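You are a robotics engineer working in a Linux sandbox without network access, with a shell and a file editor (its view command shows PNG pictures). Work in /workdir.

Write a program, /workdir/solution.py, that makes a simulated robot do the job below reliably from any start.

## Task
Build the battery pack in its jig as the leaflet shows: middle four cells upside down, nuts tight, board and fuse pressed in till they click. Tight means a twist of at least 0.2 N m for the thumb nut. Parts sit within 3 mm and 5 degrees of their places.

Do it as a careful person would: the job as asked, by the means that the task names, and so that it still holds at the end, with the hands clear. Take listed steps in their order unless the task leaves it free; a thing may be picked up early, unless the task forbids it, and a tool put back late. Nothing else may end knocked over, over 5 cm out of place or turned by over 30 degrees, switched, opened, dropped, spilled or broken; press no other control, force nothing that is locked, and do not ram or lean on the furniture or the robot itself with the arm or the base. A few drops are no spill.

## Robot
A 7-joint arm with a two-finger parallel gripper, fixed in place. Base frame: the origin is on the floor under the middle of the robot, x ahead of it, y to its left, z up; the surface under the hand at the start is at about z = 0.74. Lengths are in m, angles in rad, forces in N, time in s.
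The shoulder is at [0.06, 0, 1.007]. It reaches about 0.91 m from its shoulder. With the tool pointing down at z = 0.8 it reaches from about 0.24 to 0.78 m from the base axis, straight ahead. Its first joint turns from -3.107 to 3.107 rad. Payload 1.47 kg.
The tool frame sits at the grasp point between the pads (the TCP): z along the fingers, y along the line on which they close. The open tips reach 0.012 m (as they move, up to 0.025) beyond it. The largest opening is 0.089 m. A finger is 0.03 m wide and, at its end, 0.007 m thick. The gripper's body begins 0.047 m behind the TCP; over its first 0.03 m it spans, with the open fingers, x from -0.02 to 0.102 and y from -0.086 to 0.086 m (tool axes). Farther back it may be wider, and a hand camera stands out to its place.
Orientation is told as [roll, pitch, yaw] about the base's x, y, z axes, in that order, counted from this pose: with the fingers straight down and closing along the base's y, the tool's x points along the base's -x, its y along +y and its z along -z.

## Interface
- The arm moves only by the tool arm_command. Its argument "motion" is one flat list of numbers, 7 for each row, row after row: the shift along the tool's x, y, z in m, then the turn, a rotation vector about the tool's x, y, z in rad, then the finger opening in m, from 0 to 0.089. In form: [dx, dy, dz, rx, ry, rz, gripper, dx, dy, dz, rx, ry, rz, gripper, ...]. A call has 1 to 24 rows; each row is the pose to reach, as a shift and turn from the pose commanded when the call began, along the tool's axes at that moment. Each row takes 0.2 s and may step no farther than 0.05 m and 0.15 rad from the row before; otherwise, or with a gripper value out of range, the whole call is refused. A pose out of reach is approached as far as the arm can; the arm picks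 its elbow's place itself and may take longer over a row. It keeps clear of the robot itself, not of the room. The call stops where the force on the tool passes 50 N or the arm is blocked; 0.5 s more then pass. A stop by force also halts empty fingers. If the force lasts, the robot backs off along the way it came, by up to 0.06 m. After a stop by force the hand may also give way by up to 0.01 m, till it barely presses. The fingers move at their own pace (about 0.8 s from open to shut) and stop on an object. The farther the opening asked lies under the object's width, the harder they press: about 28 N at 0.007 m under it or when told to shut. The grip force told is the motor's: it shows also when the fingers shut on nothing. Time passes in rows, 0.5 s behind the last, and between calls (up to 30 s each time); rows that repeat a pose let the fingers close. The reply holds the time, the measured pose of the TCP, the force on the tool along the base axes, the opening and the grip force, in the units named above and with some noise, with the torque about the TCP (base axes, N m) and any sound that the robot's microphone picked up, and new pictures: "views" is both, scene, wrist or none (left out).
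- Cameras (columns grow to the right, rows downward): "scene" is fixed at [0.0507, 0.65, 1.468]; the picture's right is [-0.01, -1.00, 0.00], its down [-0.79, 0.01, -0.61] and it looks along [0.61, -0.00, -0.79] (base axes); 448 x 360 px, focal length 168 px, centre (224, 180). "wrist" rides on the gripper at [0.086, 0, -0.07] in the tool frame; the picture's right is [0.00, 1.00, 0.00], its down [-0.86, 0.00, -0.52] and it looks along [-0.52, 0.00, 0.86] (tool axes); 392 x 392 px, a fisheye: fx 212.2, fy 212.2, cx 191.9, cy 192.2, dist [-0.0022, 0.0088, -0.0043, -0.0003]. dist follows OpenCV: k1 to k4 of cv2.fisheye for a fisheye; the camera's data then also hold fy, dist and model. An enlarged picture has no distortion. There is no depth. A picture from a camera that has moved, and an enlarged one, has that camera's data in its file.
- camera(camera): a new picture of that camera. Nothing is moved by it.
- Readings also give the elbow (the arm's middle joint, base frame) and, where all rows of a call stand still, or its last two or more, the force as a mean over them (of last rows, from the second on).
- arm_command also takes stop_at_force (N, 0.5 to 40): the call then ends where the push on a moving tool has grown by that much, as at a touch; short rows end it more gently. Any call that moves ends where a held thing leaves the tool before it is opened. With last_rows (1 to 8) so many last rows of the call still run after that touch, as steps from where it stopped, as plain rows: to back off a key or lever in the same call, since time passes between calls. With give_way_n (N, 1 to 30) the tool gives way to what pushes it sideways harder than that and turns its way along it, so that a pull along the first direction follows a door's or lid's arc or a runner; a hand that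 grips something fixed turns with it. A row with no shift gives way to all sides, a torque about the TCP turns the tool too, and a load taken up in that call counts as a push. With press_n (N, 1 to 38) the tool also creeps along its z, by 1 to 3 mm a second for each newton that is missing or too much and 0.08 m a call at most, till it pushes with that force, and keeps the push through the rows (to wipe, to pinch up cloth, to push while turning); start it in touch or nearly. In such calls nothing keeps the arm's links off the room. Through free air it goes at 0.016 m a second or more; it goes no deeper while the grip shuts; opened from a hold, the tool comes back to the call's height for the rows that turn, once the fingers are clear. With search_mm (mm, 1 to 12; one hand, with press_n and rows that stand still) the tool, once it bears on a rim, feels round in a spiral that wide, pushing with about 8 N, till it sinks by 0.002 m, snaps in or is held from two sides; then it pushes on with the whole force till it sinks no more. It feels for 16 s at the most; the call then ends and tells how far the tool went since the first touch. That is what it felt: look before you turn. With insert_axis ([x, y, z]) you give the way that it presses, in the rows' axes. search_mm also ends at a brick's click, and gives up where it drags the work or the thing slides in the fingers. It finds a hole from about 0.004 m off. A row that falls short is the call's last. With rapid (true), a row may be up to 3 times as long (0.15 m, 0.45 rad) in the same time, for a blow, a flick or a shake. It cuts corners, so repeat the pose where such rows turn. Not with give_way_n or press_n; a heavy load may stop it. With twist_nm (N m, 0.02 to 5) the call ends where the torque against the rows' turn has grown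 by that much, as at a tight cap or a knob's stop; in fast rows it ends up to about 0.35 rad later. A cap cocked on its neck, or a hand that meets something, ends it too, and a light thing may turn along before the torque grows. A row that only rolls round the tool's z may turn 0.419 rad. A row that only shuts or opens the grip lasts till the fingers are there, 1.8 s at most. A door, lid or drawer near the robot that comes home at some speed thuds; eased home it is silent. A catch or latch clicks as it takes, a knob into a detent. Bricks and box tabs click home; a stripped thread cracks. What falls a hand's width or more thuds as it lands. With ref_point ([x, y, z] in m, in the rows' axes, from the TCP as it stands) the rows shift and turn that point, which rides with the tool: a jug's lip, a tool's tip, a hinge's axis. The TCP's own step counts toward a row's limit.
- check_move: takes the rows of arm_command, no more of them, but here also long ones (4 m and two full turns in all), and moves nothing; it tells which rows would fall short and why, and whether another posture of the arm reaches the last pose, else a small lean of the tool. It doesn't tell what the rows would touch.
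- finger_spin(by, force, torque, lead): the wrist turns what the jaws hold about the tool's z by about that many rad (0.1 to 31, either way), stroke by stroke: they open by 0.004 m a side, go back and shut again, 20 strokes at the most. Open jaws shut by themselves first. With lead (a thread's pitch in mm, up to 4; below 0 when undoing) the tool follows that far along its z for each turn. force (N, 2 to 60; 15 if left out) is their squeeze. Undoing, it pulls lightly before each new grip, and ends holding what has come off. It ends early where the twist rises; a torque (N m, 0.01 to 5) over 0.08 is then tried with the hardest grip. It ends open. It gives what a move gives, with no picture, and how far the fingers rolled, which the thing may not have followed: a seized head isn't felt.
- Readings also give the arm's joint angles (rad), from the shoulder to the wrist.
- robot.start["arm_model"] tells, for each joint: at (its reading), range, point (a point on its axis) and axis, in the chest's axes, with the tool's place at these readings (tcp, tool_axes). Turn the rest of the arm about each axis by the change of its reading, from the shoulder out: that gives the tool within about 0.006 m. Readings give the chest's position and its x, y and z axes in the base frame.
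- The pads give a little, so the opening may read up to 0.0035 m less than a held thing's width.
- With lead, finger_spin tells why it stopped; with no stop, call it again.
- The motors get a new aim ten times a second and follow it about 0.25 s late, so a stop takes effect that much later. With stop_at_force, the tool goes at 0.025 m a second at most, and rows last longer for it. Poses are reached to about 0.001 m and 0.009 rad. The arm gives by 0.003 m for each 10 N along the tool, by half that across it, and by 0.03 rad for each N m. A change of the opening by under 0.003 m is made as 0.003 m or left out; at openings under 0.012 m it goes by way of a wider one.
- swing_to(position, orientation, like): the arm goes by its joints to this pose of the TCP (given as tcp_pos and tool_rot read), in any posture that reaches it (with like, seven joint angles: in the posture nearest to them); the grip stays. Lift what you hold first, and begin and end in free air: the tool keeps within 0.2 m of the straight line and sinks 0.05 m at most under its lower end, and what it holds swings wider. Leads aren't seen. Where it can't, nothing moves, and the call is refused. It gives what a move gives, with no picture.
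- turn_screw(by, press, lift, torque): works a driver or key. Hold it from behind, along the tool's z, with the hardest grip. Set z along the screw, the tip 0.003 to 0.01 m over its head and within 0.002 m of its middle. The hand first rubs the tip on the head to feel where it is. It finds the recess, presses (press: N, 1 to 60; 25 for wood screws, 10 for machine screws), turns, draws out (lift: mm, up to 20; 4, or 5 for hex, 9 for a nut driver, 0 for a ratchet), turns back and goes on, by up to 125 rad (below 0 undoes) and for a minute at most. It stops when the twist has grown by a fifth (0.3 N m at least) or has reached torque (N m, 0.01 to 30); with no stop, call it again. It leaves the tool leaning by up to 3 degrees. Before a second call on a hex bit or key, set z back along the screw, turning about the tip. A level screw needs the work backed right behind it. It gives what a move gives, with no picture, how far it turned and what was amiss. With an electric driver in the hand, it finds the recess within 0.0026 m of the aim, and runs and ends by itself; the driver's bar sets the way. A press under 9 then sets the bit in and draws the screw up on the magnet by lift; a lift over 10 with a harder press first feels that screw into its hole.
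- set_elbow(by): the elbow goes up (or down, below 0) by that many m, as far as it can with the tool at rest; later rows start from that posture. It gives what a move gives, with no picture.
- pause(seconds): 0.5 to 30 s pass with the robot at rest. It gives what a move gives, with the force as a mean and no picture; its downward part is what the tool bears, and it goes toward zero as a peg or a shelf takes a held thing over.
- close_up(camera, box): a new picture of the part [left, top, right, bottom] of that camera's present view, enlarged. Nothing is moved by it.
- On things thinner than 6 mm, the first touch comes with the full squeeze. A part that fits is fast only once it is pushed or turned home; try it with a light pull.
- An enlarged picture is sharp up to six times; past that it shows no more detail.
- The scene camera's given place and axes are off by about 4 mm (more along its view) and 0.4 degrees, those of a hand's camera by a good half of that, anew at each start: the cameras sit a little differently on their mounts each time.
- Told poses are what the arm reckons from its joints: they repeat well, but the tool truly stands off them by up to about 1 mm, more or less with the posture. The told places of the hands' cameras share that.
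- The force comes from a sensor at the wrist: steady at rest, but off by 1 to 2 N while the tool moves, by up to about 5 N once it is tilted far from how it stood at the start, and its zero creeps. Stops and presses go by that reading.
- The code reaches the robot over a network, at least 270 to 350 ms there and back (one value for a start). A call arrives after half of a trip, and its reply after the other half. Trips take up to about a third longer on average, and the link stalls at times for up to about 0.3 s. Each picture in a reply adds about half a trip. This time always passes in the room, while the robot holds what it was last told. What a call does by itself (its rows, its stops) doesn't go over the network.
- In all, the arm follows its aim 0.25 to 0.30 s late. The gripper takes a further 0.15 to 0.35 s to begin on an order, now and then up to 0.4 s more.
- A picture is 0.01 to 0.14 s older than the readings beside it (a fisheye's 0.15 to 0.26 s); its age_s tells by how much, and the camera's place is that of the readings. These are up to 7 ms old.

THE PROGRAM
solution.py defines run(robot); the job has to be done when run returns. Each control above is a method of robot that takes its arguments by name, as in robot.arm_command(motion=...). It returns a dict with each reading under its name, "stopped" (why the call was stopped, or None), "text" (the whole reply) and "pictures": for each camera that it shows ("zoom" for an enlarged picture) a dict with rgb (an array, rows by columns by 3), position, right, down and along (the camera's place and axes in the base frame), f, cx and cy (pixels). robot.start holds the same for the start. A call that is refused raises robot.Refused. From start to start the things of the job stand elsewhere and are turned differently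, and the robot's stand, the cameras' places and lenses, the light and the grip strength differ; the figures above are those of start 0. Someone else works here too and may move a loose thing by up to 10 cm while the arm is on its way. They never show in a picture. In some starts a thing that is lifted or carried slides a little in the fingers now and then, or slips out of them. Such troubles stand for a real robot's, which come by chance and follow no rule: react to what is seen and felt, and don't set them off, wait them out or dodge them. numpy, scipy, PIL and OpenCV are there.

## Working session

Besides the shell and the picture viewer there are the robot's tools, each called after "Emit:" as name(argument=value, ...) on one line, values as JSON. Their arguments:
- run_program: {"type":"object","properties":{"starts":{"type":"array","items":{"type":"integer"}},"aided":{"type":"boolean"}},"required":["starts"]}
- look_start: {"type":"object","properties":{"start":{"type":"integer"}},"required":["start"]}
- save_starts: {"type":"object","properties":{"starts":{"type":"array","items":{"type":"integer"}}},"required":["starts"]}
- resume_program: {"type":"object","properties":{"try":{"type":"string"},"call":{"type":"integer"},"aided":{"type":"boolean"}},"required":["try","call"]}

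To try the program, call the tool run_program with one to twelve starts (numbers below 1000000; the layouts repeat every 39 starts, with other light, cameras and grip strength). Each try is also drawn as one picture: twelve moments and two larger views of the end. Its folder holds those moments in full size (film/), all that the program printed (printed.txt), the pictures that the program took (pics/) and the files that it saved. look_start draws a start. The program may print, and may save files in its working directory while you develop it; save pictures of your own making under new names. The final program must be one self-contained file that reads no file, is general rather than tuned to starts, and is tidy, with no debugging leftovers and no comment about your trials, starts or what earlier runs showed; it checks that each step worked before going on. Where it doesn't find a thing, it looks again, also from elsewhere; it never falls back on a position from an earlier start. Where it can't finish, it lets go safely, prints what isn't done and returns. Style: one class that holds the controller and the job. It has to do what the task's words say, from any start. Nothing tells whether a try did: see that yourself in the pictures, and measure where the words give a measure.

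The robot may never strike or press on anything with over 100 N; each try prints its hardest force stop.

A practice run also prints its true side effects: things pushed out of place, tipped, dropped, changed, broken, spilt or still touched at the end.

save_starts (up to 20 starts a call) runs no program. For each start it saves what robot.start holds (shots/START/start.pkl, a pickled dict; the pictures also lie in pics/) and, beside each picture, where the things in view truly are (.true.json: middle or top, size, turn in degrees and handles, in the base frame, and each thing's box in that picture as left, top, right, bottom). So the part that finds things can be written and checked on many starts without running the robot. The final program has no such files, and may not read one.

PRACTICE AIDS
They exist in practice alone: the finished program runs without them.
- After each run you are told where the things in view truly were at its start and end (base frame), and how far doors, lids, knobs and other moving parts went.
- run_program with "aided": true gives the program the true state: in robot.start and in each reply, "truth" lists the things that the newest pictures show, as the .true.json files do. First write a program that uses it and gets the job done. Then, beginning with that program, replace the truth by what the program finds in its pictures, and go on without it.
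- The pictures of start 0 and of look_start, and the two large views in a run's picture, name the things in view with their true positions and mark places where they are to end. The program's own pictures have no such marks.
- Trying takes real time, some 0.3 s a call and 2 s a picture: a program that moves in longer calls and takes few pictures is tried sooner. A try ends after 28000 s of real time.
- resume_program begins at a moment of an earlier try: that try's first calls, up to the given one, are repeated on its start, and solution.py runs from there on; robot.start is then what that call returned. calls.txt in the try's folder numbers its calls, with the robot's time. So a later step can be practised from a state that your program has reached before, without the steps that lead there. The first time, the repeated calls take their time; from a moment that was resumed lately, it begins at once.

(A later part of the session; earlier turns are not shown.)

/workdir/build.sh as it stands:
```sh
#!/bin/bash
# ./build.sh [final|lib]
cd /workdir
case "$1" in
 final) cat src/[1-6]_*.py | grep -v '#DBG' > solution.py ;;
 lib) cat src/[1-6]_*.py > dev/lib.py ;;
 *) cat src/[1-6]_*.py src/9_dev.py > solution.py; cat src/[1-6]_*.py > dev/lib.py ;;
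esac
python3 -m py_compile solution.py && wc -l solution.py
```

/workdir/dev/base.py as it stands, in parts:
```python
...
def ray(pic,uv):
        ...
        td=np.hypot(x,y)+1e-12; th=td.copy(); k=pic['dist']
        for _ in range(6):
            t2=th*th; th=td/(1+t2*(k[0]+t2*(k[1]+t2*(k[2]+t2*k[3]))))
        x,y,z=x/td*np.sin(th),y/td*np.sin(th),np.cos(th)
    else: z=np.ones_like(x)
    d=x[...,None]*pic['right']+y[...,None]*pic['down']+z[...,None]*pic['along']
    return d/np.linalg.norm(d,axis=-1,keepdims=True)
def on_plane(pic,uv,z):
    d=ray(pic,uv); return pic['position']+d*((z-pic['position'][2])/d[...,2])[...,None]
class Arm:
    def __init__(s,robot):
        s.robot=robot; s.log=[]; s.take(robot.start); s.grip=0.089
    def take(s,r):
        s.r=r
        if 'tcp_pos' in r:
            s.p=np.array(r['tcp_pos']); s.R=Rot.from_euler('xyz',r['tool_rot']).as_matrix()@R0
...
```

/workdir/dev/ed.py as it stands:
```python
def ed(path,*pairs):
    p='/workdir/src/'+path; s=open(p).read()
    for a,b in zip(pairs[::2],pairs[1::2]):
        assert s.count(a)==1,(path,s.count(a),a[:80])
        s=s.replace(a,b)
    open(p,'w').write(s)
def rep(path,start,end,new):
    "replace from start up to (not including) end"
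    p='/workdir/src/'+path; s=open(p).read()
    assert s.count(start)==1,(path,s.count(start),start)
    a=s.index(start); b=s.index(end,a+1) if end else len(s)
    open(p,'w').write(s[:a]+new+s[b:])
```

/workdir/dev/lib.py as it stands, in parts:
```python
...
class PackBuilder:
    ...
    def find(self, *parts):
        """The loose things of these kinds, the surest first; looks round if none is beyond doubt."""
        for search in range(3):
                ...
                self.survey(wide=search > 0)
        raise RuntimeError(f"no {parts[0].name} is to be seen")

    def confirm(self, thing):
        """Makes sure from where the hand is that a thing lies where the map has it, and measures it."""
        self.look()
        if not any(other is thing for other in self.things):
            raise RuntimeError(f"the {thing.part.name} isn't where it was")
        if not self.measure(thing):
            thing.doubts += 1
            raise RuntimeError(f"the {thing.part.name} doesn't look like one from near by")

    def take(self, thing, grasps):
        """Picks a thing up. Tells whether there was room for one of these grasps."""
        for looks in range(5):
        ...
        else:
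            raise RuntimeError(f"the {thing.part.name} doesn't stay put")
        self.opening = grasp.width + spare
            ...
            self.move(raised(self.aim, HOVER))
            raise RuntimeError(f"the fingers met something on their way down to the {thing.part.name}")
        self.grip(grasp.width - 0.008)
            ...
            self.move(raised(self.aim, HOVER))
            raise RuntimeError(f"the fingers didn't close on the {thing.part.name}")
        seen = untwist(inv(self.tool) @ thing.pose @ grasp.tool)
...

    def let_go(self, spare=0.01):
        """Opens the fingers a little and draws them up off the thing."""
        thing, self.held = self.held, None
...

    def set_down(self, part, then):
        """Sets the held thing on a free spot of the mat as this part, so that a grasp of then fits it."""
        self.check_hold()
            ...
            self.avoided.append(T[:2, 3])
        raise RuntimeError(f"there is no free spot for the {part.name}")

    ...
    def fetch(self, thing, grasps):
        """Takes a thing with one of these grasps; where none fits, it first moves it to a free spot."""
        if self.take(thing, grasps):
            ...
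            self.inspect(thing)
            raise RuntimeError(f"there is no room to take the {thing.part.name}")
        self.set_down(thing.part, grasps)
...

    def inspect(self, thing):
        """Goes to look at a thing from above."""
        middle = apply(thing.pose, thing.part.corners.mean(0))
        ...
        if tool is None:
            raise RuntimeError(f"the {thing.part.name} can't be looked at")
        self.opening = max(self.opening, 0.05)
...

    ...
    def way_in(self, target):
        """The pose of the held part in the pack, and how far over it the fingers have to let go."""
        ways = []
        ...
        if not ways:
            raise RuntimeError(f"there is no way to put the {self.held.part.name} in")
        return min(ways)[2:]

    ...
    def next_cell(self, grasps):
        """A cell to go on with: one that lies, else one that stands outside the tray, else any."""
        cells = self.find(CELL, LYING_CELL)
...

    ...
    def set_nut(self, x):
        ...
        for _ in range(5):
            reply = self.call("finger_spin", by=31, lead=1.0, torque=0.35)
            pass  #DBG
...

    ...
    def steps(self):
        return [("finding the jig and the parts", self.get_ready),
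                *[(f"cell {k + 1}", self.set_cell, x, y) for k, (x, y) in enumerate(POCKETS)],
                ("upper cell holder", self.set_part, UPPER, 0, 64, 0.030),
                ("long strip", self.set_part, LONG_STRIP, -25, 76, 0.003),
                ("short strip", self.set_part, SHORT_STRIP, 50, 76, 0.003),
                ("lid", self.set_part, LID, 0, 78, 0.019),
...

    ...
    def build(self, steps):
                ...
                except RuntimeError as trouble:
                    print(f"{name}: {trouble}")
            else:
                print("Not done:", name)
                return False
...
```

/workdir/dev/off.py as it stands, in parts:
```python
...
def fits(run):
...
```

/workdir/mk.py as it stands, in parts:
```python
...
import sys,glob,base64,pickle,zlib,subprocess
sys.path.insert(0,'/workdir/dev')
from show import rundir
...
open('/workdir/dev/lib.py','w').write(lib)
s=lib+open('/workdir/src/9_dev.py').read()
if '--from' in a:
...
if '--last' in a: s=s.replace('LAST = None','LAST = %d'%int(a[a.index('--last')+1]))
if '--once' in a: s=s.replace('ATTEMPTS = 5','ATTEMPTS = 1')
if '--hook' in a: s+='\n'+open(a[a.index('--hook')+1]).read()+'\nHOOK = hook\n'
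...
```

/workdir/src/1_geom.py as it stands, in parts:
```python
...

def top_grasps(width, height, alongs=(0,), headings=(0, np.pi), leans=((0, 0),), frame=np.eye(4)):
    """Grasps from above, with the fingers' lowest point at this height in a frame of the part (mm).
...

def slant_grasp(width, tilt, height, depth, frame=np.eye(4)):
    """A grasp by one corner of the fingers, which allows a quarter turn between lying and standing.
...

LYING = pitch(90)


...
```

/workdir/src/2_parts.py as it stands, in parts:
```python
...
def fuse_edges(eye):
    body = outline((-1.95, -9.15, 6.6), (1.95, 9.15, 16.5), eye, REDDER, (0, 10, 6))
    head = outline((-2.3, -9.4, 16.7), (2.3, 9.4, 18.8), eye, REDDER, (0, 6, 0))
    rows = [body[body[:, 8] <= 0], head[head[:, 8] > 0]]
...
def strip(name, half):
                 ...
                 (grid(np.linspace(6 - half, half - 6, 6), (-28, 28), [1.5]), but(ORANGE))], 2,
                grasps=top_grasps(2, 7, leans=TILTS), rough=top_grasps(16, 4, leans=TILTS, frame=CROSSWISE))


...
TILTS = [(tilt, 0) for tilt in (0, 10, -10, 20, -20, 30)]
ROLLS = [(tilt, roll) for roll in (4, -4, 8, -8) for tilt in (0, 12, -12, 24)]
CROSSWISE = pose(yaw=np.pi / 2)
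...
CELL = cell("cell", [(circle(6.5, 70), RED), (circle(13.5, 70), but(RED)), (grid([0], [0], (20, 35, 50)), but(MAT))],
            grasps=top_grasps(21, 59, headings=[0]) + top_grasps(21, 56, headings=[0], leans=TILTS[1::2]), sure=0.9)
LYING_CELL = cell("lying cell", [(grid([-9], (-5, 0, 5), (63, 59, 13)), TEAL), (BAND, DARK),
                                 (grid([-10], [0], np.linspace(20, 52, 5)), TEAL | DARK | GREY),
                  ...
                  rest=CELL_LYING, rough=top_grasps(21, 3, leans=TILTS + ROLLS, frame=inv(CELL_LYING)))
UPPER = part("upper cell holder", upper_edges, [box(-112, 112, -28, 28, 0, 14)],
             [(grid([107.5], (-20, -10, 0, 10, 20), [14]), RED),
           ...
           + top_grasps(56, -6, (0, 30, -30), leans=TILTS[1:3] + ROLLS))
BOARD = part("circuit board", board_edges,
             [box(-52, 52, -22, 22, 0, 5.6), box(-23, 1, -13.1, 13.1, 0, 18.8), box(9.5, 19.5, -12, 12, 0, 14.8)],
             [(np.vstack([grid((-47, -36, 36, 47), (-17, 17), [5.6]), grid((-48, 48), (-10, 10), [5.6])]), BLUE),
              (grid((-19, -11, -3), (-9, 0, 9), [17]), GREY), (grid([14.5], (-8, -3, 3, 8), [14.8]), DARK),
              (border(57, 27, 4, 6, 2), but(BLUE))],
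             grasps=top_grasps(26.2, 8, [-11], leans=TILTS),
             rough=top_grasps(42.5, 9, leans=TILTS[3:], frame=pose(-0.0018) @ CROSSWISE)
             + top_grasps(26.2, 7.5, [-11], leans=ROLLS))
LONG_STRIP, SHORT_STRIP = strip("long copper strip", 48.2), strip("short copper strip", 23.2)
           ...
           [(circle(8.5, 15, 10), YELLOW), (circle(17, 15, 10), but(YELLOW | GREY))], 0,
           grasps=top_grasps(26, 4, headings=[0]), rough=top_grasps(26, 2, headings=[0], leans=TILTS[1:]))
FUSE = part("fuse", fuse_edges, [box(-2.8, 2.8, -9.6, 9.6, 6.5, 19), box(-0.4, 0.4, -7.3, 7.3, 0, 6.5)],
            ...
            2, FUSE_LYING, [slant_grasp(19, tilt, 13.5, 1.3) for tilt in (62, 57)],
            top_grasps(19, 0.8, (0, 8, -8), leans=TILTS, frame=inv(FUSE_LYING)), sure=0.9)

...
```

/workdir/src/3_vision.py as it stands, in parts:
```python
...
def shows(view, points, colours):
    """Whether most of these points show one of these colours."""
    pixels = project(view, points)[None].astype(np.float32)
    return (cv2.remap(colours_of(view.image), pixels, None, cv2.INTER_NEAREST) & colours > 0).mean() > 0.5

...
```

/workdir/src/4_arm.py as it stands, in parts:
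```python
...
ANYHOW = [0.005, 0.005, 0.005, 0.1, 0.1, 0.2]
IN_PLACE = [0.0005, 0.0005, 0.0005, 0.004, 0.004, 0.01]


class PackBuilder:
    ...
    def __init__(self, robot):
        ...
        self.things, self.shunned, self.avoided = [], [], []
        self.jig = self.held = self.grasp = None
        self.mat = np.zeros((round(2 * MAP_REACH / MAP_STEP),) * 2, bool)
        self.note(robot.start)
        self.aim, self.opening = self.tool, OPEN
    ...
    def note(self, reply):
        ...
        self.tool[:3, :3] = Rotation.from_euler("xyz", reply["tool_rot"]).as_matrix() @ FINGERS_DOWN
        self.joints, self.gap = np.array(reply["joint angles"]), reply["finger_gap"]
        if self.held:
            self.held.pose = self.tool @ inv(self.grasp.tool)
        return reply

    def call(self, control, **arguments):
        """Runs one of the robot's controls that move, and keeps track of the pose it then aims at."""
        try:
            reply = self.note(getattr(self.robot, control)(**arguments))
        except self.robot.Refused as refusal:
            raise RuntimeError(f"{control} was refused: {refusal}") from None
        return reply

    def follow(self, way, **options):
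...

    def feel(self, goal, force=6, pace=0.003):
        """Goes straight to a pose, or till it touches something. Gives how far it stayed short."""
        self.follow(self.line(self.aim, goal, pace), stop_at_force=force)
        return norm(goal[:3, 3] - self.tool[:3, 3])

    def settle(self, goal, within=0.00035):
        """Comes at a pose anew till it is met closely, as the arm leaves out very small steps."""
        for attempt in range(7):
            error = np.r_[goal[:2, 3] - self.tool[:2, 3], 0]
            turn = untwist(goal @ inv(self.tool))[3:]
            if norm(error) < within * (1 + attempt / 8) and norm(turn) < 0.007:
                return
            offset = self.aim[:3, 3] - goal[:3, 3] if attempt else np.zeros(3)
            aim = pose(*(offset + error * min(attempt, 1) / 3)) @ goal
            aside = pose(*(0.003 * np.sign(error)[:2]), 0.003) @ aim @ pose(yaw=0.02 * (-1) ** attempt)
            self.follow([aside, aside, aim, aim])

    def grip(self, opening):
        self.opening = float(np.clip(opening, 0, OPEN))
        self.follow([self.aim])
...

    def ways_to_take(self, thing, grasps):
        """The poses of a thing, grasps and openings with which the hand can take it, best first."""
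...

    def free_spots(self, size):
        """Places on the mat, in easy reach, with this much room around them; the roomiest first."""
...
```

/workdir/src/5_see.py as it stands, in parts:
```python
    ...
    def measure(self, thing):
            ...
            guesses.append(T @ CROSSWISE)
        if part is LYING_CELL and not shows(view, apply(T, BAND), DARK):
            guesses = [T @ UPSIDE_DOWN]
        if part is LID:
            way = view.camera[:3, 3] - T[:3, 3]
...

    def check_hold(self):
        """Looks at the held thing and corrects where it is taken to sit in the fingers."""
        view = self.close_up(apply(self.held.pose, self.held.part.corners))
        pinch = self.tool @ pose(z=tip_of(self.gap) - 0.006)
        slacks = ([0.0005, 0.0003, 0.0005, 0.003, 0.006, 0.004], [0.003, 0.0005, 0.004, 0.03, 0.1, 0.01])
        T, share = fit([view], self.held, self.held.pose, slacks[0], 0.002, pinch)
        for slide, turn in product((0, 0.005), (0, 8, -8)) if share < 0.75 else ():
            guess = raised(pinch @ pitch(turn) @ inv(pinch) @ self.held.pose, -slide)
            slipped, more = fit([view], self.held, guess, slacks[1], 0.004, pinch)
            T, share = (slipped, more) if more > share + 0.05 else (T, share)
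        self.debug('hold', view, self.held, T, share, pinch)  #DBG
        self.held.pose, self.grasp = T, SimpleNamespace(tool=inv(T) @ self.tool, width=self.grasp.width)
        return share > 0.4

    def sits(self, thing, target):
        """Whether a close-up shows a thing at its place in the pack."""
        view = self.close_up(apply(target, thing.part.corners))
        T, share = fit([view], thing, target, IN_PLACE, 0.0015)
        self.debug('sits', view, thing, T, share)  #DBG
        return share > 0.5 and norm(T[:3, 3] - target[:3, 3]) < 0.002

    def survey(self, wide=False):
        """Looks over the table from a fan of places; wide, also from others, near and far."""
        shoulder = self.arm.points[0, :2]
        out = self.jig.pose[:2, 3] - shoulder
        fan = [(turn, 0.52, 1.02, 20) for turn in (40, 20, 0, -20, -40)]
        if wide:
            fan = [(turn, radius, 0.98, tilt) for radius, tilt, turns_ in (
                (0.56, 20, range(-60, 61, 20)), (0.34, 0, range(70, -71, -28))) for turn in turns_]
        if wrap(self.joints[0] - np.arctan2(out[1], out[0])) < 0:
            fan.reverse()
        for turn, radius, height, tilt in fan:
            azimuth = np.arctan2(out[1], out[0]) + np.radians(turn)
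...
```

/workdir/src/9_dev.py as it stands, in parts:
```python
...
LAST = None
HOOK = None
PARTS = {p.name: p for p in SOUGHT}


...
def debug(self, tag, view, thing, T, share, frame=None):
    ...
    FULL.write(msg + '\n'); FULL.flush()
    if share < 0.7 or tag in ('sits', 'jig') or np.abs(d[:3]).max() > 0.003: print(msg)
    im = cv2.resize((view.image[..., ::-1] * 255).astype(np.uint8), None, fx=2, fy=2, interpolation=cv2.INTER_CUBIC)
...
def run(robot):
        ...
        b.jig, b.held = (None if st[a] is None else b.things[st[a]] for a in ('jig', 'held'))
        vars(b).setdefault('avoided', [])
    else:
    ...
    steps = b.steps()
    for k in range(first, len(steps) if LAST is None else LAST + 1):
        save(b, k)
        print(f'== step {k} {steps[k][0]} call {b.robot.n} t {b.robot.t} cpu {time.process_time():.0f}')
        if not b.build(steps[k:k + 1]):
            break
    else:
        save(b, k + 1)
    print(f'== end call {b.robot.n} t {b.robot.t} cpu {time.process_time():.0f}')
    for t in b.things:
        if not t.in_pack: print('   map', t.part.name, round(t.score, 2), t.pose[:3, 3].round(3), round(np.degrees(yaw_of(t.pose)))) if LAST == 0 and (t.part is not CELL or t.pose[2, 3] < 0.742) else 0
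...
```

View /workdir/pics/a.png

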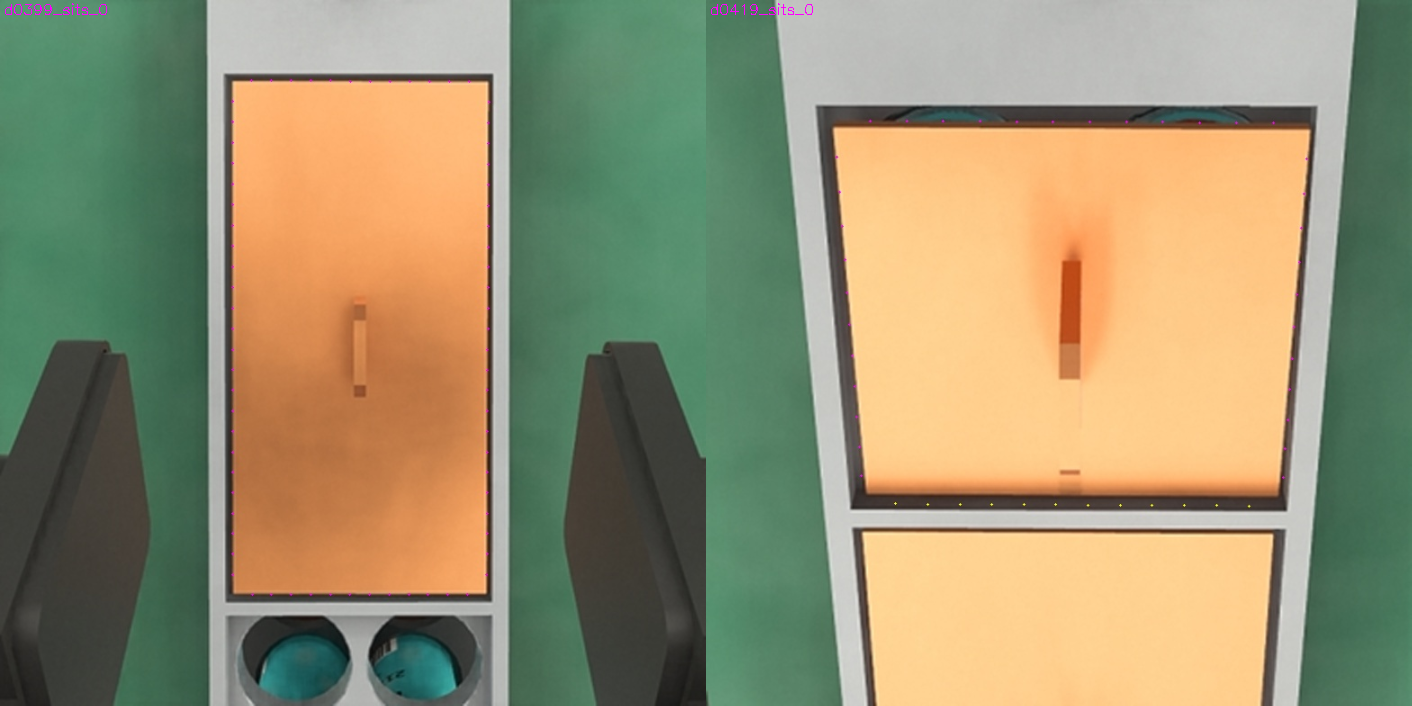

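```bash
cd /workdir; python3 - <<'E'
import sys; sys.path.insert(0,'dev')
from ed import *
ed('2_parts.py','(-2.3, -9.4, 16.7), (2.3, 9.4, 18.8)','(-2.7, -9.4, 16.7), (2.7, 9.4, 18.9)',
 '''(1.95, 9.15, 16.5), eye, REDDER, (0, 10, 6))''','''(1.95, 9.15, 14), eye, REDDER, (0, 10 * (eye[2] > 6), 4))''',
 'box(9.5, 19.5, -12, 12, 0, 14.8)','box(11, 21, -12, 12, 0, 14.8)',
 'grid([14.5], (-8, -3, 3, 8), [14.8])','grid([16], (-8, -3, 3, 8), [14.8])',
 '''             rough=top_grasps(42.5, 9, leans=TILTS[3:], frame=pose(-0.0018) @ CROSSWISE)
             + top_grasps(26.2, 7.5, [-11], leans=ROLLS))''',
 '''             rough=top_grasps(26.2, 7.5, [-11], leans=FAR + ROLLS)
             + [grasp for along, heading in ((-10, 0), (10, np.pi))
                for grasp in top_grasps(44, 7.5, [along], [heading], FAR[1:], pose(-0.001) @ CROSSWISE)])''',
 '''ROLLS = [''','''FAR = [(38, 0), (46, 0), (54, 0)]
ROLLS = [''',
 '''leans=TILTS[1::2]), sure=0.9)''','''leans=TILTS[1::2]),
            rough=top_grasps(21, 52, headings=[0], leans=FAR), sure=0.9)''',
 '''top_grasps(19, 0.8, (0, 8, -8), leans=TILTS, frame=inv(FUSE_LYING)), sure=0.9)''',
 '''top_grasps(19, 0.8, (1, 9, -7), leans=TILTS[:1], frame=inv(FUSE_LYING))
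            + top_grasps(19, 0.8, [1], leans=TILTS[1:] + FAR, frame=inv(FUSE_LYING), deep=4), sure=0.9)''',
 '''rough=top_grasps(26, 2, headings=[0], leans=TILTS[1:]))''','''rough=top_grasps(26, 2, headings=[0], leans=TILTS[1:] + FAR))''',
 '''rough=top_grasps(16, 4, leans=TILTS, frame=CROSSWISE))''','''rough=top_grasps(2, 5, leans=FAR) + top_grasps(16, 4, leans=TILTS + FAR, frame=CROSSWISE))''',
)
ed('2_parts.py','''grasps=top_grasps(2, 7, leans=TILTS), rough=''','''grasps=top_grasps(2, 7, leans=TILTS),
                rough=''')
rep('1_geom.py','def top_grasps','def slant_grasp','''def top_grasps(width, height, alongs=(0,), headings=(0, np.pi), leans=((0, 0),), frame=np.eye(4), deep=10):
    """Grasps from above, with the fingers' lowest point at this height in a frame of the part (mm).

    A grasp is the tool's pose in the part's frame and the width between the pads. A lean is a tilt
    and a roll, in degrees. The pads' lowest mm, by deep, are centred on the place along the frame's x.
    """
    grasps, tip = [], tip_of(width * MM) / MM
    for (tilt, roll), along, heading in product(leans, alongs, headings):
        tool = tool_pose(0, 0, 0, heading, tilt) @ twist([0, 0, 0, np.radians(roll), 0, 0])
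        pad = apply(tool, grid(range(-15, 16), [0], tip - np.arange(20)))
        middle = pad[pad[:, 2] < pad[:, 2].min() + deep * MM].mean(0)
        lowest = apply(tool, grid((-15, 15), (-width / 2, width / 2), [tip]))[:, 2].min()
        shift = np.array([along, 0, height]) * MM - [*middle[:2], lowest]
        grasps.append(SimpleNamespace(tool=frame @ pose(*shift) @ tool, width=width * MM))
    return grasps


''')
ed('1_geom.py','''LYING = pitch(90)
''','''def fingertips_at(point, heading, tilt=0):
    """The tool's pose at which the shut fingers' lowest edge is at this point."""
    tool = tool_pose(0, 0, 0, heading, tilt)
    return pose(*point - apply(tool, [-np.sign(tilt) * 0.015, 0, tip_of(0)])) @ tool


LYING = pitch(90)
''')
ed('4_arm.py','''IN_PLACE = [0.0005, 0.0005, 0.0005, 0.004, 0.004, 0.01]
''','''IN_PLACE = [0.001, 0.001, 0.0004, 0.005, 0.005, 0.01]
GIVE = np.array([0.00015, 0.00015, 0.0003])
PROBES = [(0, 0), (1.4, 0), (-1.4, 0), (0, 1.4), (0, -1.4), (2.8, 0), (-2.8, 0), (2, 2), (-2, -2), (2, -2), (-2, 2)]
TIGHT = 0.35
''',
 '''        self.jig = self.held = self.grasp = None
''','''        self.jig = self.held = self.grasp = None
        self.clicked, self.idle = False, np.zeros(3)
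''',
 '''        self.joints, self.gap = np.array(reply["joint angles"]), reply["finger_gap"]
''','''        self.joints, self.gap = np.array(reply["joint angles"]), reply["finger_gap"]
        self.force = np.array(reply["contact_force"])
        self.clicked |= any(sound in str(reply.get("heard")) for sound in ("snap", "click"))
''',
 '''        """Runs one of the robot's controls that move, and keeps track of the pose it then aims at."""
        try:
            reply = self.note(getattr(self.robot, control)(**arguments))
        except self.robot.Refused as refusal:
            raise RuntimeError(f"{control} was refused: {refusal}") from None
        return reply
''','''        """Runs one of the robot's controls that move, and notes its readings."""
        try:
            return self.note(getattr(self.robot, control)(**arguments))
        except self.robot.Refused as refusal:
            raise RuntimeError(f"{control} was refused: {refusal}") from None
''')
rep('4_arm.py','    def feel','    def settle','''    def feel(self, goal, force=6, pace=0.003):
        """Goes straight down to a pose, or till it touches something. Gives how far it stayed short."""
        self.idle = self.force
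        self.follow(self.line(self.aim, goal, pace), stop_at_force=force)
        return self.tool[2, 3] - goal[2, 3]

    def push(self, force, way=0.01):
        """Presses down with this force, or till the tool has sunk by way, and gives way to the sides."""
        floor = self.tool[2, 3] - way
        for _ in range(16):
            excess = self.force - self.idle - [0, 0, force]
            if (abs(excess[2]) < 2.5 and norm(excess[:2]) < 4.5) or self.tool[2, 3] < floor:
                break
            step = self.tool[:3, :3] @ (GIVE * (excess @ self.tool[:3, :3]))
            step[2] = np.clip(step[2], -0.003, 0.008)
            self.follow([pose(*step) @ self.aim])
        self.aim = self.tool

''')
rep('5_see.py','    def check_hold','    def survey','''    def check_hold(self):
        """Looks at the held thing and corrects where it is taken to sit in the fingers."""
        view = self.close_up(apply(self.held.pose, self.held.part.corners))
        pinch = self.tool @ pose(z=tip_of(self.gap) - 0.006)
        slacks = ([0.0005, 0.0003, 0.0005, 0.003, 0.006, 0.004], [0.003, 0.0005, 0.004, 0.03, 0.1, 0.01])
        T, share = fit([view], self.held, self.held.pose, slacks[0], 0.002, pinch)
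        best = share + 0.15
        for slide, turn in product((0, 0.005), (0, 8, -8)) if share < 0.65 else ():
            guess = raised(pinch @ pitch(turn) @ inv(pinch) @ self.held.pose, -slide)
            slipped, more = fit([view], self.held, guess, slacks[1], 0.004, pinch)
            if more > best:
                T, share, best = slipped, more, more
        self.debug('hold', view, self.held, T, share, pinch)  #DBG
        if self.held.part is LYING_CELL and upright(T):
            top = T if T[2, 2] > 0 else T @ UPSIDE_DOWN
            if shows(view, apply(top, circle(6.5, 70)), RED) != (T[2, 2] > 0):
                T = T @ UPSIDE_DOWN
        self.held.pose, self.grasp = T, SimpleNamespace(tool=inv(T) @ self.tool, width=self.grasp.width)
        return share > 0.35

    def sits(self, thing, target):
        """Measures a thing in the pack in a close-up. Tells whether it is at its place."""
        view = self.close_up(apply(target, thing.part.corners))
        T, share = fit([view], thing, target, IN_PLACE, 0.002)
        if share < 0.55:
            askew, more = fit([view], thing, target, ANYHOW, 0.006)
            T, share = (askew, more) if more > max(share + 0.2, 0.6) else (target, share)
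        self.debug('sits', view, thing, T, share)  #DBG
        thing.pose, off = T, untwist(inv(target) @ T)
        return share > 0.25 and norm(off[:3]) < 0.0027 and norm(off[3:]) < np.radians(4.5)

''')
E
cat > src/6_job.py <<'E'

    # ------------------------------------------------------------ handling

    def find(self, *parts):
        """The loose things of these kinds, the surest first; looks round if none is beyond doubt."""
        for search in range(3):
            known = sorted((thing for part in parts for thing in self.loose(part)),
                           key=lambda thing: (thing.doubts, -thing.score))
            if known and known[0].doubts <= search + 1:
                return [thing for thing in known if thing.doubts == known[0].doubts]
            if search < 2:
                self.grip(OPEN)
                self.survey(wide=search > 0)
        raise RuntimeError(f"no {parts[0].name} is to be seen")

    def confirm(self, thing):
        """Makes sure from where the hand is that a thing lies where the map has it, and measures it."""
        self.look()
        if not any(other is thing for other in self.things):
            raise RuntimeError(f"the {thing.part.name} isn't where it was")
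        if not self.measure(thing):
            thing.doubts += 1
            raise RuntimeError(f"the {thing.part.name} doesn't look like one from near by")

    def inspect(self, thing):
        """Goes to look at a thing from above."""
        middle = apply(thing.pose, thing.part.corners.mean(0))
        tools = [self.viewpoint(middle, heading_of(self.aim) + turn, tilt, 0.22)
                 for tilt in (15, 0, 30, 45, 60) for turn in sorted(wrap(turns(12)), key=abs)]
        tool = next((tool for tool in tools if self.reaches(tool) and self.is_clear([tool], 0.015)), None)
        if tool is None:
            raise RuntimeError(f"the {thing.part.name} can't be looked at")
        self.opening = max(self.opening, 0.05)
        self.travel(tool)
        self.confirm(thing)

    def take(self, thing, grasps):
        """Picks a thing up. Tells whether there was room for one of these grasps."""
        for looks in range(5):
            way = next(self.ways_to_take(thing, grasps), None)
            if way is None:
                return False
            tool = way[0] @ way[1].tool
            if looks and apart(self.aim, tool) < 0.015 and angle_between(self.aim, tool) < 0.3:
                self.seize(thing, *way)
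                self.rise()
                return True
            self.opening = max(self.opening, 0.05)
            self.travel(raised(tool, HOVER))
            self.confirm(thing)
        raise RuntimeError(f"the {thing.part.name} doesn't stay put")

    def seize(self, thing, T, grasp, spare):
        """Comes down on a thing at the pose T from just over it, grips it and lifts it a little."""
        tool, self.opening = T @ grasp.tool, grasp.width + spare
        over = raised(tool, HOVER)
        self.follow(self.line(self.aim, over, 0.03) + self.line(over, raised(tool, 0.03), 0.008))
        if self.feel(tool) > 0.002:
            self.shunned.append(tool)
            self.move(raised(self.aim, HOVER))
            raise RuntimeError(f"the fingers met something on their way down to the {thing.part.name}")
        self.grip(grasp.width - 0.008)
        if not -0.0045 < self.gap - grasp.width < 0.003:
            self.grip(grasp.width + spare)
            self.move(raised(self.aim, HOVER))
            raise RuntimeError(f"the fingers didn't close on the {thing.part.name}")
        centred = grasp.tool @ twist(-untwist(inv(self.tool) @ tool) * [1, 0, 1, 0, 1, 0])
        self.held, self.grasp = thing, SimpleNamespace(tool=centred, width=grasp.width)
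        thing.in_pack = False
        self.move(raised(self.aim, 0.025), 0.008)

    def let_go(self, spare=0.01):
        """Opens the fingers a little and draws them up off the thing."""
        thing, self.held = self.held, None
        self.grip(self.grasp.width + spare)
        self.move(raised(self.aim, 0.02), 0.01)
        return thing

    def set_down(self, part, then=()):
        """Sets the held thing on a free spot of the mat as this part, so that a grasp of then fits it."""
        for _ in range(4):
            T = next(self.places_for(part, then), None)
            if T is None:
                break
            self.travel(raised(T @ self.grasp.tool, HOVER))
            self.look()
            self.check_hold()
            tool = T @ self.grasp.tool
            if self.has_room(raised(tool, 0.002), self.grasp.width, 0.01) and self.has_berth(self.held, T, 0.009):
                self.move(raised(tool, 0.03))
                if self.feel(raised(tool, -0.003), 3, 0.002) < 0.008:
                    thing = self.let_go()
                    thing.part, thing.pose, thing.doubts = part, T, 0
                    return thing
                self.move(raised(tool, HOVER))
            self.avoided.append(T[:2, 3])
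        raise RuntimeError(f"there is no free spot for the {part.name}")

    def has_berth(self, thing, T, margin):
        """Whether a thing at this pose on the mat keeps this far from the others."""
        return self.room(apply(raised(T, margin + MM), thing.part.skin), thing) > margin

    def places_for(self, part, then):
        corners = apply(part.rest, part.corners)
        for margin in (0.012, 0.002):
            for spot in self.free_spots(np.abs(corners[:, :2]).max(0).min() + 2 * margin):
                poses = [pose(*spot, TABLE, yaw) @ part.rest for yaw in turns(12)]
                for T in sorted(poses, key=lambda T: angle_between(T @ self.grasp.tool, self.aim)):
                    grasps = [(raised(T, 0.002), self.grasp)] + [(T, grasp) for grasp in then[:1]]
                    if self.is_mat(apply(T, part.skin)) and self.has_berth(self.held, T, 0.01 + margin) and all(
                            self.has_room(at @ grasp.tool, grasp.width, SPARE + margin) and self.reaches(at @ grasp.tool)
                            for at, grasp in grasps):
                        yield T

    def is_mat(self, points):
        return self.mat[self.on_map(points[:, :2])].mean() > 0.9

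    def ways_to_drag(self, thing):
        """Poses of the fingertips on a thing, and shifts after which the hand can take it."""
        points = apply(thing.pose, thing.part.skin)
        top = points[points[:, 2] > points[:, 2].max() - 0.002].mean(0)
        out = top[:2] - self.arm.points[0, :2]
        out = np.arctan2(out[1], out[0])
        tools = [fingertips_at(top, out + turn, tilt) for tilt in (0, 25, 50) for turn in (0, 0.5, -0.5, 1.5, -1.5)]
        tools = [tool for tool in tools if self.reaches(tool)]
        for length, turn in product((0.04, 0.08, 0.13), sorted(wrap(turns(16)), key=abs)):
            step = -length * np.array([np.cos(out + turn), np.sin(out + turn)])
            shifts = [pose(*step * share) for share in np.linspace(0, 1, 7)]
            if (all(self.has_berth(thing, shift @ thing.pose, 0.002) for shift in shifts[2:])
                    and self.is_mat(apply(shifts[-1], points))
                    and any(self.ways_to_take(thing, thing.part.grasps + thing.part.rough, shifts[-1]))):
                for tool in tools:
                    if all(self.has_room(shift @ tool, 0, 0.002, thing) for shift in shifts):
                        yield tool, shifts[-1]

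    def drag(self, thing):
        """Draws a thing over the mat with the shut fingertips, to where the hand can take it."""
        way = None if thing.part in (CELL, LYING_CELL) else next(self.ways_to_drag(thing), None)
        if way is None:
            raise RuntimeError(f"there is no room to take the {thing.part.name}")
        tool, shift = way
        self.grip(0)
        self.travel(raised(tool, 0.015))
        self.feel(raised(tool, -0.003), 3, 0.002)
        self.follow([self.aim] * 3 + self.line(self.aim, shift @ self.aim, 0.006), press_n=4,
                    insert_axis=(-self.aim[2, :3]).tolist())
        self.move(raised(self.aim, 0.03))
        thing.pose = shift @ thing.pose
        self.inspect(thing)

    def put_aside(self, thing, then=()):
        """Moves a thing, with any grasp, to a free spot where a grasp of then fits it."""
        for tries in range(4):
            if self.take(thing, thing.part.rough + thing.part.grasps):
                return self.set_down(thing.part, then)
            self.drag(thing) if tries else self.inspect(thing)
        raise RuntimeError(f"there is no room to take the {thing.part.name}")

    def riders(self, carrier):
        """The loose things that lie on this one."""
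        middle, half, _ = carrier.part.solids[0]
        return [thing for thing in self.things if self.is_loose(thing) and thing.part not in (*FIXED, carrier.part)
                and thing.pose[2, 3] > carrier.pose[2, 3] + 0.003
                and (np.abs(apply(inv(carrier.pose), thing.pose[:3, 3]) - middle)[:2] < half[:2] + 0.005).all()]

    def fetch(self, thing, grasps):
        """Takes a thing with one of these grasps; where none fits, it first moves it to a free spot."""
        if thing.part in (UPPER, LID):
            self.inspect(thing)
            for rider in self.riders(thing):
                self.put_aside(rider, rider.part.grasps)
        if not self.take(thing, grasps):
            self.put_aside(thing, grasps)
            if not self.take(thing, grasps):
                raise RuntimeError(f"there is no room to take the {thing.part.name}")

    # ------------------------------------------------------------ putting parts into the pack

    def placed(self, part, near=None):
        """The thing of this kind that is in the pack (near a pose), if there is one."""
        return next((thing for thing in self.things if thing.part is part and thing.in_pack
                     and (near is None or apart(thing.pose, near) < 0.01)), None)

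    def seat(self, x, y, z, base=None):
        """A pose over the jig (mm), in line with a part that is in the pack, if one is given."""
        T = self.placed(base).pose if base else self.jig.pose
        return pose(*T[:2, 3], self.jig.pose[2, 3], yaw_of(T)) @ pose(x * MM, y * MM, z * MM)

    def way_in(self, target):
        """The pose of the held part in the pack, and how far over it the fingers have to let go."""
        ways = []
        for T in self.equals(self.held.part, target):
            tool = T @ self.grasp.tool
            if self.reaches(tool):
                drop = next((drop for drop in np.arange(0, 0.02, MM)
                             if self.has_room(raised(tool, drop), self.grasp.width, 0.006)), None)
                if drop is not None:
                    ways.append((drop + 0.001 * abs(posture(self.arm, tool)[6]), len(ways), T, drop))
        if not ways:
            raise RuntimeError(f"there is no way to put the {self.held.part.name} in")
        return min(ways)[2:]

    def insert(self, target, depth, within=0.00035):
        """Lowers the held part to a pose, where it could be stopped at depth over it by a rim.

        Where it is stopped, it is tried a little to each side. Gives the pose that the part then has.
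        """
        name, (target, drop) = self.held.part.name, self.way_in(target)
        for looks in range(3):
            hover = raised(target @ self.grasp.tool, depth + 0.008)
            if looks and norm(hover[:3, 3] - self.aim[:3, 3]) < 0.003 and angle_between(hover, self.aim) < 0.03:
                break
            if angle_between(hover, self.aim) > 3 and looks:
                raise RuntimeError(f"the {name} is the wrong way up")
            self.travel(hover)
            if not self.check_hold():
                raise RuntimeError(f"the {name} doesn't sit in the fingers as it should")
        goal, slack = raised(target @ self.grasp.tool, drop), min(0.003, max(depth / 2, 0.002))
        self.settle(raised(goal, depth + 0.008 - drop), within)
        goal = raised(self.aim, goal[2, 3] - self.tool[2, 3])
        for x, y in PROBES:
            tried = pose(*self.jig.pose[:3, :3] @ [x * MM, y * MM, 0]) @ goal
            if x or y:
                over = raised(tried, self.tool[2, 3] - goal[2, 3] + 0.005)
                self.follow([raised(self.aim, 0.005), over])
            short = self.feel(tried, 5, 0.003 if depth > 0.01 else 0.0015)
            if short > slack:
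                self.push(8, short - slack / 2)
                self.push(0)
            print('   insert', name, 'drop', drop, 'probe', x, y, 'short', round(short, 4), round(self.tool[2, 3] - goal[2, 3], 4))  #DBG
            if self.tool[2, 3] - goal[2, 3] < slack:
                return target
        self.move(raised(goal, depth + 0.01), 0.008)
        raise RuntimeError(f"the {name} doesn't go in")

    def leave(self, target):
        """Lets go of a part in the pack. Tells whether it then sits at its place."""
        thing = self.let_go(0.006)
        thing.pose, thing.in_pack = target, True
        self.opening = max(self.opening, 0.05)
        self.move(raised(self.aim, 0.04))
        return self.sits(thing, target)

    def put_in(self, target, depth, within=0.00035):
        """Puts the held part at its place; where it comes to lie askew, it takes it and tries again."""
        thing = self.held
        for _ in range(3):
            if self.leave(self.insert(target, depth, within)):
                return
            way = next(self.ways_to_take(thing, thing.part.grasps), None)
            if way is None:
                break
            self.travel(raised(way[0] @ way[1].tool, HOVER))
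            self.seize(thing, *way)
            self.rise()
        raise RuntimeError(f"the {thing.part.name} doesn't sit at its place")

    def press_home(self):
        """Pushes harder and harder till a click is heard, and once more; then takes the load off."""
        for force in (12, 23, 34, 45):
            home = self.clicked
            self.push(force)
            print('   push', force, self.tool[:3, 3], self.force, self.clicked)  #DBG
            if home:
                break
        self.push(0)

    # ------------------------------------------------------------ the steps

    def get_ready(self):
        self.find_jig()
        self.calibrate()
        self.survey()

    def next_cell(self, grasps):
        """A cell to go on with: one that lies, else one that stands outside the tray, else any."""
        cells = self.find(CELL, LYING_CELL)
        cells.sort(key=lambda cell: (cell.part is CELL, cell.pose[2, 3] > TABLE + 0.002, apart(cell.pose, self.jig.pose)))
        return next((cell for cell in cells if cell.part is LYING_CELL or any(self.ways_to_take(cell, grasps))), cells[0])

    def set_cell(self, x, y):
        """Sets a cell in. One that goes upside down is first laid down and then taken by its other end."""
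        turned = abs(x) < 25
        cell = self.next_cell(PLUS_END if turned else CELL.grasps)
        if cell.part is CELL and turned:
            self.fetch(cell, PLUS_END)
            self.set_down(LYING_CELL, MINUS_END)
        if cell.part is LYING_CELL:
            self.fetch(cell, MINUS_END if turned else PLUS_END)
        else:
            self.fetch(cell, CELL.grasps)
        self.put_in(self.seat(x, y, 6) @ (UPSIDE_DOWN if turned else np.eye(4)), 0.07, 0.001)

    def set_part(self, part, x, z, depth, base=None):
        self.fetch(self.find(part)[0], part.grasps)
        self.put_in(self.seat(x, 0, z, base), depth)

    def set_nut(self, x):
        """Starts a nut on its stud, if there is none yet, and runs it down till it is tight."""
        seat = self.seat(x, 0, 83)
        nut = self.placed(NUT, seat)
        if nut:
            way = next(self.ways_to_take(nut, NUT.grasps), None)
            if way is None:
                raise RuntimeError("there is no room for the fingers round a nut")
            self.opening = way[1].width + way[2]
            self.travel(raised(way[0] @ way[1].tool, 0.02))
            self.feel(way[0] @ way[1].tool)
        else:
            self.fetch(self.find(NUT)[0], NUT.grasps)
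            self.insert(raised(seat, 0.0065), 0.0035)
            self.follow([self.aim @ pose(yaw=0.3 * k) for k in range(1, 8)], press_n=5, twist_nm=0.15)
            nut, self.held = self.held, None
            nut.in_pack = True
        tight = self.tighten(nut, seat)
        self.opening = 0.05
        self.move(raised(self.aim, HOVER), 0.015)
        if not (tight and self.sits(nut, seat)):
            raise RuntimeError("a nut isn't tight on the lid")

    def tighten(self, nut, seat):
        """Turns the nut between the fingers till it is tight. Tells whether it came tight."""
        axis, floor = self.tool[:2, 3], (seat @ NUT.grasps[0].tool)[2, 3] - 0.0025
        while self.tool[2, 3] > floor:
            before, reply = self.tool[2, 3], self.call("finger_spin", by=31, lead=1.0, torque=TIGHT)
            self.aim, self.opening = self.tool, self.gap
            nut.pose = raised(seat, max(0, self.tool[2, 3] - floor - 0.0025))
            if "rose to the torque" in (reply["stopped"] or ""):
                return True
            if self.tool[2, 3] > before - 0.0005:
                return False
            self.settle(tool_pose(*axis, self.tool[2, 3], heading_of(self.tool)), 0.0006)
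        self.forget(nut)
        return False

    def click_in(self, part, seat, depth, travel):
        """Puts a part in till travel is left, and presses it home: in the grip, else with the fingertips."""
        thing = self.placed(part)
        if not thing:
            thing = self.find(part)[0]
            self.fetch(thing, part.grasps)
            self.clicked = False
            seat = raised(self.insert(raised(seat, travel), depth - travel), -travel)
            self.press_home()
            self.leave(seat)
        if not self.clicked:
            top = apply(thing.pose, max((middle + [0, 0, half[2]] for middle, half, _ in part.solids), key=lambda p: p[2]))
            tools = [fingertips_at(top, yaw_of(seat) + turn) for turn in turns(4)]
            tool = next((tool for tool in tools if self.reaches(tool)), tools[0])
            self.grip(0)
            self.travel(raised(tool, 0.015))
            self.feel(raised(tool, -0.005), 4, 0.002)
            self.press_home()
            self.move(raised(self.aim, 0.03))
            self.grip(0.05)
            self.move(raised(self.aim, 0.03))
        seat = min(self.equals(part, seat), key=lambda T: angle_between(T, thing.pose))
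        if not (self.clicked and self.sits(thing, seat)):
            raise RuntimeError(f"the {part.name} hasn't clicked home")

    def set_board(self):
        seat = self.seat(12.5, 0, 83.3)
        seat[:2, 3] = (self.placed(LONG_STRIP).pose[:2, 3] + self.placed(SHORT_STRIP).pose[:2, 3]) / 2
        self.click_in(BOARD, seat, 0.013, 0.004)

    def set_fuse(self):
        self.click_in(FUSE, self.seat(16, 0, 91.6, BOARD), 0.0065, 0.002)

    def steps(self):
        return [("finding the jig and the parts", self.get_ready),
                *[(f"cell {k + 1}", self.set_cell, x, y) for k, (x, y) in enumerate(POCKETS)],
                ("upper cell holder", self.set_part, UPPER, 0, 64, 0.030),
                ("long strip", self.set_part, LONG_STRIP, -25.4, 76, 0.003, UPPER),
                ("short strip", self.set_part, SHORT_STRIP, 50.4, 76, 0.003, UPPER),
                ("lid", self.set_part, LID, 0, 78, 0.019),
                ("first nut", self.set_nut, STUDS[0]),
                ("second nut", self.set_nut, STUDS[1]),
                ("tightening the first nut again", self.set_nut, STUDS[0]),
                ("circuit board", self.set_board),
                ("fuse", self.set_fuse)]

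    def recover(self):
        """Frees the hand after a step went wrong, and looks at what is there."""
        self.rise()
        if self.held:
            self.check_hold()
            self.set_down(self.held.part)
            self.rise()
        self.grip(OPEN)
        self.look()

    def give_up(self):
        """Lets go safely: on a free spot, or else on whatever lies below."""
        with suppress(RuntimeError):
            self.recover()
        with suppress(RuntimeError):
            if self.held:
                self.feel(raised(self.aim, TABLE - self.body(self.aim)[:, 2].min()), 3)
                self.let_go()

    def build(self, steps):
        """Does the steps in their order. Gives the names of those that aren't done."""
        for done, (name, step, *arguments) in enumerate(steps):
            for attempt in range(ATTEMPTS):
                try:
                    if attempt:
                        self.recover()
                    step(*arguments)
                    break
                except RuntimeError as trouble:
                    print(f"{name}: {trouble}")
            else:
                self.give_up()
                return [name for name, *_ in steps[done:]]
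        return []

    def work(self):
        undone = self.build(self.steps())
        with suppress(RuntimeError):
            self.rise()
        print("Not done: " + ", ".join(undone) if undone else "The pack is built.")


def run(robot):
    PackBuilder(robot).work()
E
python3 - <<'E'
import sys; sys.path.insert(0,'/workdir/dev')
from ed import *
rep('4_arm.py','    def ways_to_take','    def free_spots','''    def ways_to_take(self, thing, grasps, shift=np.eye(4)):
        """The poses of a (shifted) thing, grasps and openings with which the hand can take it, best first."""
        for grasp in grasps:
            poses = [T for T in self.equals(thing.part, shift @ thing.pose) if self.reaches(T @ grasp.tool)]
            poses.sort(key=lambda T: angle_between(T @ grasp.tool, self.aim))
            for spare, T in product((SPARE + 0.005, SPARE, SPARE - 0.006), poses):
                if self.has_room(T @ grasp.tool, grasp.width, spare, thing):
                    yield T, grasp, min(spare, SPARE)

''')
ed('9_dev.py','if not b.build(steps[k:k + 1]):','if b.build(steps[k:k + 1]):',
 "vars(b).setdefault('avoided', [])","vars(b).setdefault('avoided', []); vars(b).setdefault('clicked', False); vars(b).setdefault('force', np.zeros(3))",
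 "    for k in range(first, len(steps) if LAST is None else LAST + 1):\n","    for k in range(first, len(steps) if LAST is None else LAST + 1):\n        if k in SKIP: continue\n",
 "HOOK = None\n","HOOK = None\nSKIP = ()\n",
 "        save(b, k + 1)\n","        save(b, k + 1)\n    with suppress(RuntimeError): b.rise()\n",
 "    if share < 0.7 or tag in ('sits', 'jig') or np.abs(d[:3]).max() > 0.003: print(msg)","    if share < 0.6 or tag == 'jig' or (tag == 'sits' and thing.part.symmetry) or np.abs(d[:3]).max() > (0.002 if tag != 'measure' else 0.006): print(msg)")
E
sed -i "s|^if '--once'|if '--skip' in a: s=s.replace('SKIP = ()','SKIP = '+a[a.index('--skip')+1])\nif '--tries' in a: s=s.replace('ATTEMPTS = 5','ATTEMPTS = '+a[a.index('--tries')+1])\nif '--once'|" mk.py; ./mk.py
```

```text
ok 1751
```

```bash
cd /workdir; python3 - <<'E'
import sys; sys.path.insert(0,'/workdir/dev')
from ed import *
ed('3_vision.py','''    """Whether most of these points show one of these colours."""''','''    """The share of these points that show one of these colours."""''',
 "& colours > 0).mean() > 0.5","& colours > 0).mean()")
ed('5_see.py','''        if part is LYING_CELL and not shows(view, apply(T, BAND), DARK):
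            guesses = [T @ UPSIDE_DOWN]
''','''        if part is LYING_CELL:
            guesses = [max((T, T @ UPSIDE_DOWN), key=lambda T: shows(view, apply(T, BAND), DARK))]
''','''        if self.held.part is LYING_CELL and upright(T):
            top = T if T[2, 2] > 0 else T @ UPSIDE_DOWN
            if shows(view, apply(top, circle(6.5, 70)), RED) != (T[2, 2] > 0):
                T = T @ UPSIDE_DOWN
''','','''        thing.pose, off = T, untwist(inv(target) @ T)
        return share > 0.25 and norm(off[:3]) < 0.0027 and norm(off[3:]) < np.radians(4.5)
''','''        thing.pose, thing.score, middle = T, share, thing.part.corners.mean(0)
        if thing.part in (CELL, LYING_CELL):
            top = T if T[2, 2] > 0 else T @ UPSIDE_DOWN
            if (shows(view, apply(top, circle(6.8, 70, 16)), RED) > 0.25) != (T[2, 2] > 0):
                return False
        return share > SEEN and norm(apply(T - target, middle)) < 0.0027 and angle_between(T, target) < np.radians(4.5)
''')
ed('4_arm.py','TIGHT = 0.35\n','TIGHT = 0.35\nSEEN = 0.25\n')
ed('6_job.py','''            if angle_between(hover, self.aim) > 3 and looks:
                raise RuntimeError(f"the {name} is the wrong way up")
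''','','goal = raised(self.aim, goal[2, 3] - self.tool[2, 3])','goal = raised(self.aim, goal[2, 3] - self.aim[2, 3])',
'''            self.drag(thing) if tries else self.inspect(thing)
''','''            (self.drag if tries else self.inspect)(thing)
''',
'''            self.insert(raised(seat, 0.0065), 0.0035)
''','''            self.insert(raised(seat, 0.0065), 0.0035)
            if self.tool[2, 2] > -np.cos(0.04):
                raise RuntimeError("the nut has tilted in the fingers")
''',
'''        while self.tool[2, 3] > floor:
            before, reply = self.tool[2, 3], self.call("finger_spin", by=31, lead=1.0, torque=TIGHT)
            self.aim, self.opening = self.tool, self.gap
            nut.pose = raised(seat, max(0, self.tool[2, 3] - floor - 0.0025))
            if "rose to the torque" in (reply["stopped"] or ""):
                return True
            if self.tool[2, 3] > before - 0.0005:
                return False
            self.settle(tool_pose(*axis, self.tool[2, 3], heading_of(self.tool)), 0.0006)
        self.forget(nut)
        return False
''','''        for _ in range(6):
            reply = self.call("finger_spin", by=31, lead=1.0, torque=TIGHT)
            self.aim, self.opening = self.tool, self.gap
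            nut.pose = raised(seat, max(0, self.tool[2, 3] - home))
            if self.gap < 0.028:
                self.forget(nut)
                break
            if "rose to the torque" in (reply["stopped"] or ""):
                return True
            if self.tool[2, 3] < home - 0.002:
                break
            self.settle(tool_pose(*axis, self.tool[2, 3], heading_of(self.tool)), 0.0006)
        return False
''','axis, floor = self.tool[:2, 3], (seat @ NUT.grasps[0].tool)[2, 3] - 0.0025','axis, home = self.tool[:2, 3], (seat @ NUT.grasps[0].tool)[2, 3]',
'''            self.press_home()
            self.leave(seat)
''','''            self.press_home()
            self.leave(seat)
            if thing.score < SEEN and not self.clicked:
                self.forget(thing)
                raise RuntimeError(f"the {part.name} didn't stay in the pack")
''',
'''        """Frees the hand after a step went wrong, and looks at what is there."""
''','''        """Frees the hand after a step went wrong, and looks at what is there."""
        if not self.held and self.opening < self.gap - 0.002:
            self.grip(self.gap + 0.008)
''')
E
./build.sh lib; cat > dev/t12.py <<'E'
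from off import *
for run in (9,11):
  for e in fits(run):
    if 'cell' in e['part'] and 'upper' not in e['part']:
        view,t=fitview(run,e); T=e['T']
        if e['tag']=='sits':
            top=T if T[2,2]>0 else T@UPSIDE_DOWN
            T2,sh=fit([view],t,e['before'],IN_PLACE,0.002)
            print(run,e['n'],e['part'],T[2,2]>0,shows(view,apply(top,circle(6.8,70,16)),RED),round(sh,2),apply(T2-e['before'],[0,0,.035])*1000)
        if e['tag']=='measure' and e['part']=='lying cell':
            print('   band',shows(view,apply(e['before'],BAND),DARK),shows(view,apply(e['before']@UPSIDE_DOWN,BAND),DARK))
E
cd dev; python3 t12.py
```

```text
1751 solution.py
   band 0.0 0.0
9 65 cell True 1.0 0.79 [-0.491 -0.366  0.161]
9 86 cell True 1.0 0.66 [-0.907 -0.208  0.159]
9 105 cell True 1.0 0.82 [-0.86  -0.252  0.188]
9 124 cell True 1.0 0.67 [-1.146 -0.293  0.145]
   band 1.0 0.0
11 163 lying cell False 0.0 0.69 [ 0.202 -0.203 -0.076]
   band 1.0 0.0
11 203 lying cell False 0.0 0.69 [-0.43  -0.2    0.036]
   band 0.875 0.0
11 242 lying cell False 0.0 0.69 [-0.181 -0.035  0.046]
   band 1.0 0.0
11 282 lying cell False 0.0 0.69 [-0.443  0.275  0.109]
11 301 cell True 1.0 0.86 [-0.377  0.54   0.043]
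11 320 cell True 1.0 0.86 [-0.145  0.158  0.091]
11 339 cell True 1.0 0.98 [-0.158  0.101  0.109]
11 358 cell True 1.0 0.8 [-0.696  0.563  0.106]
```

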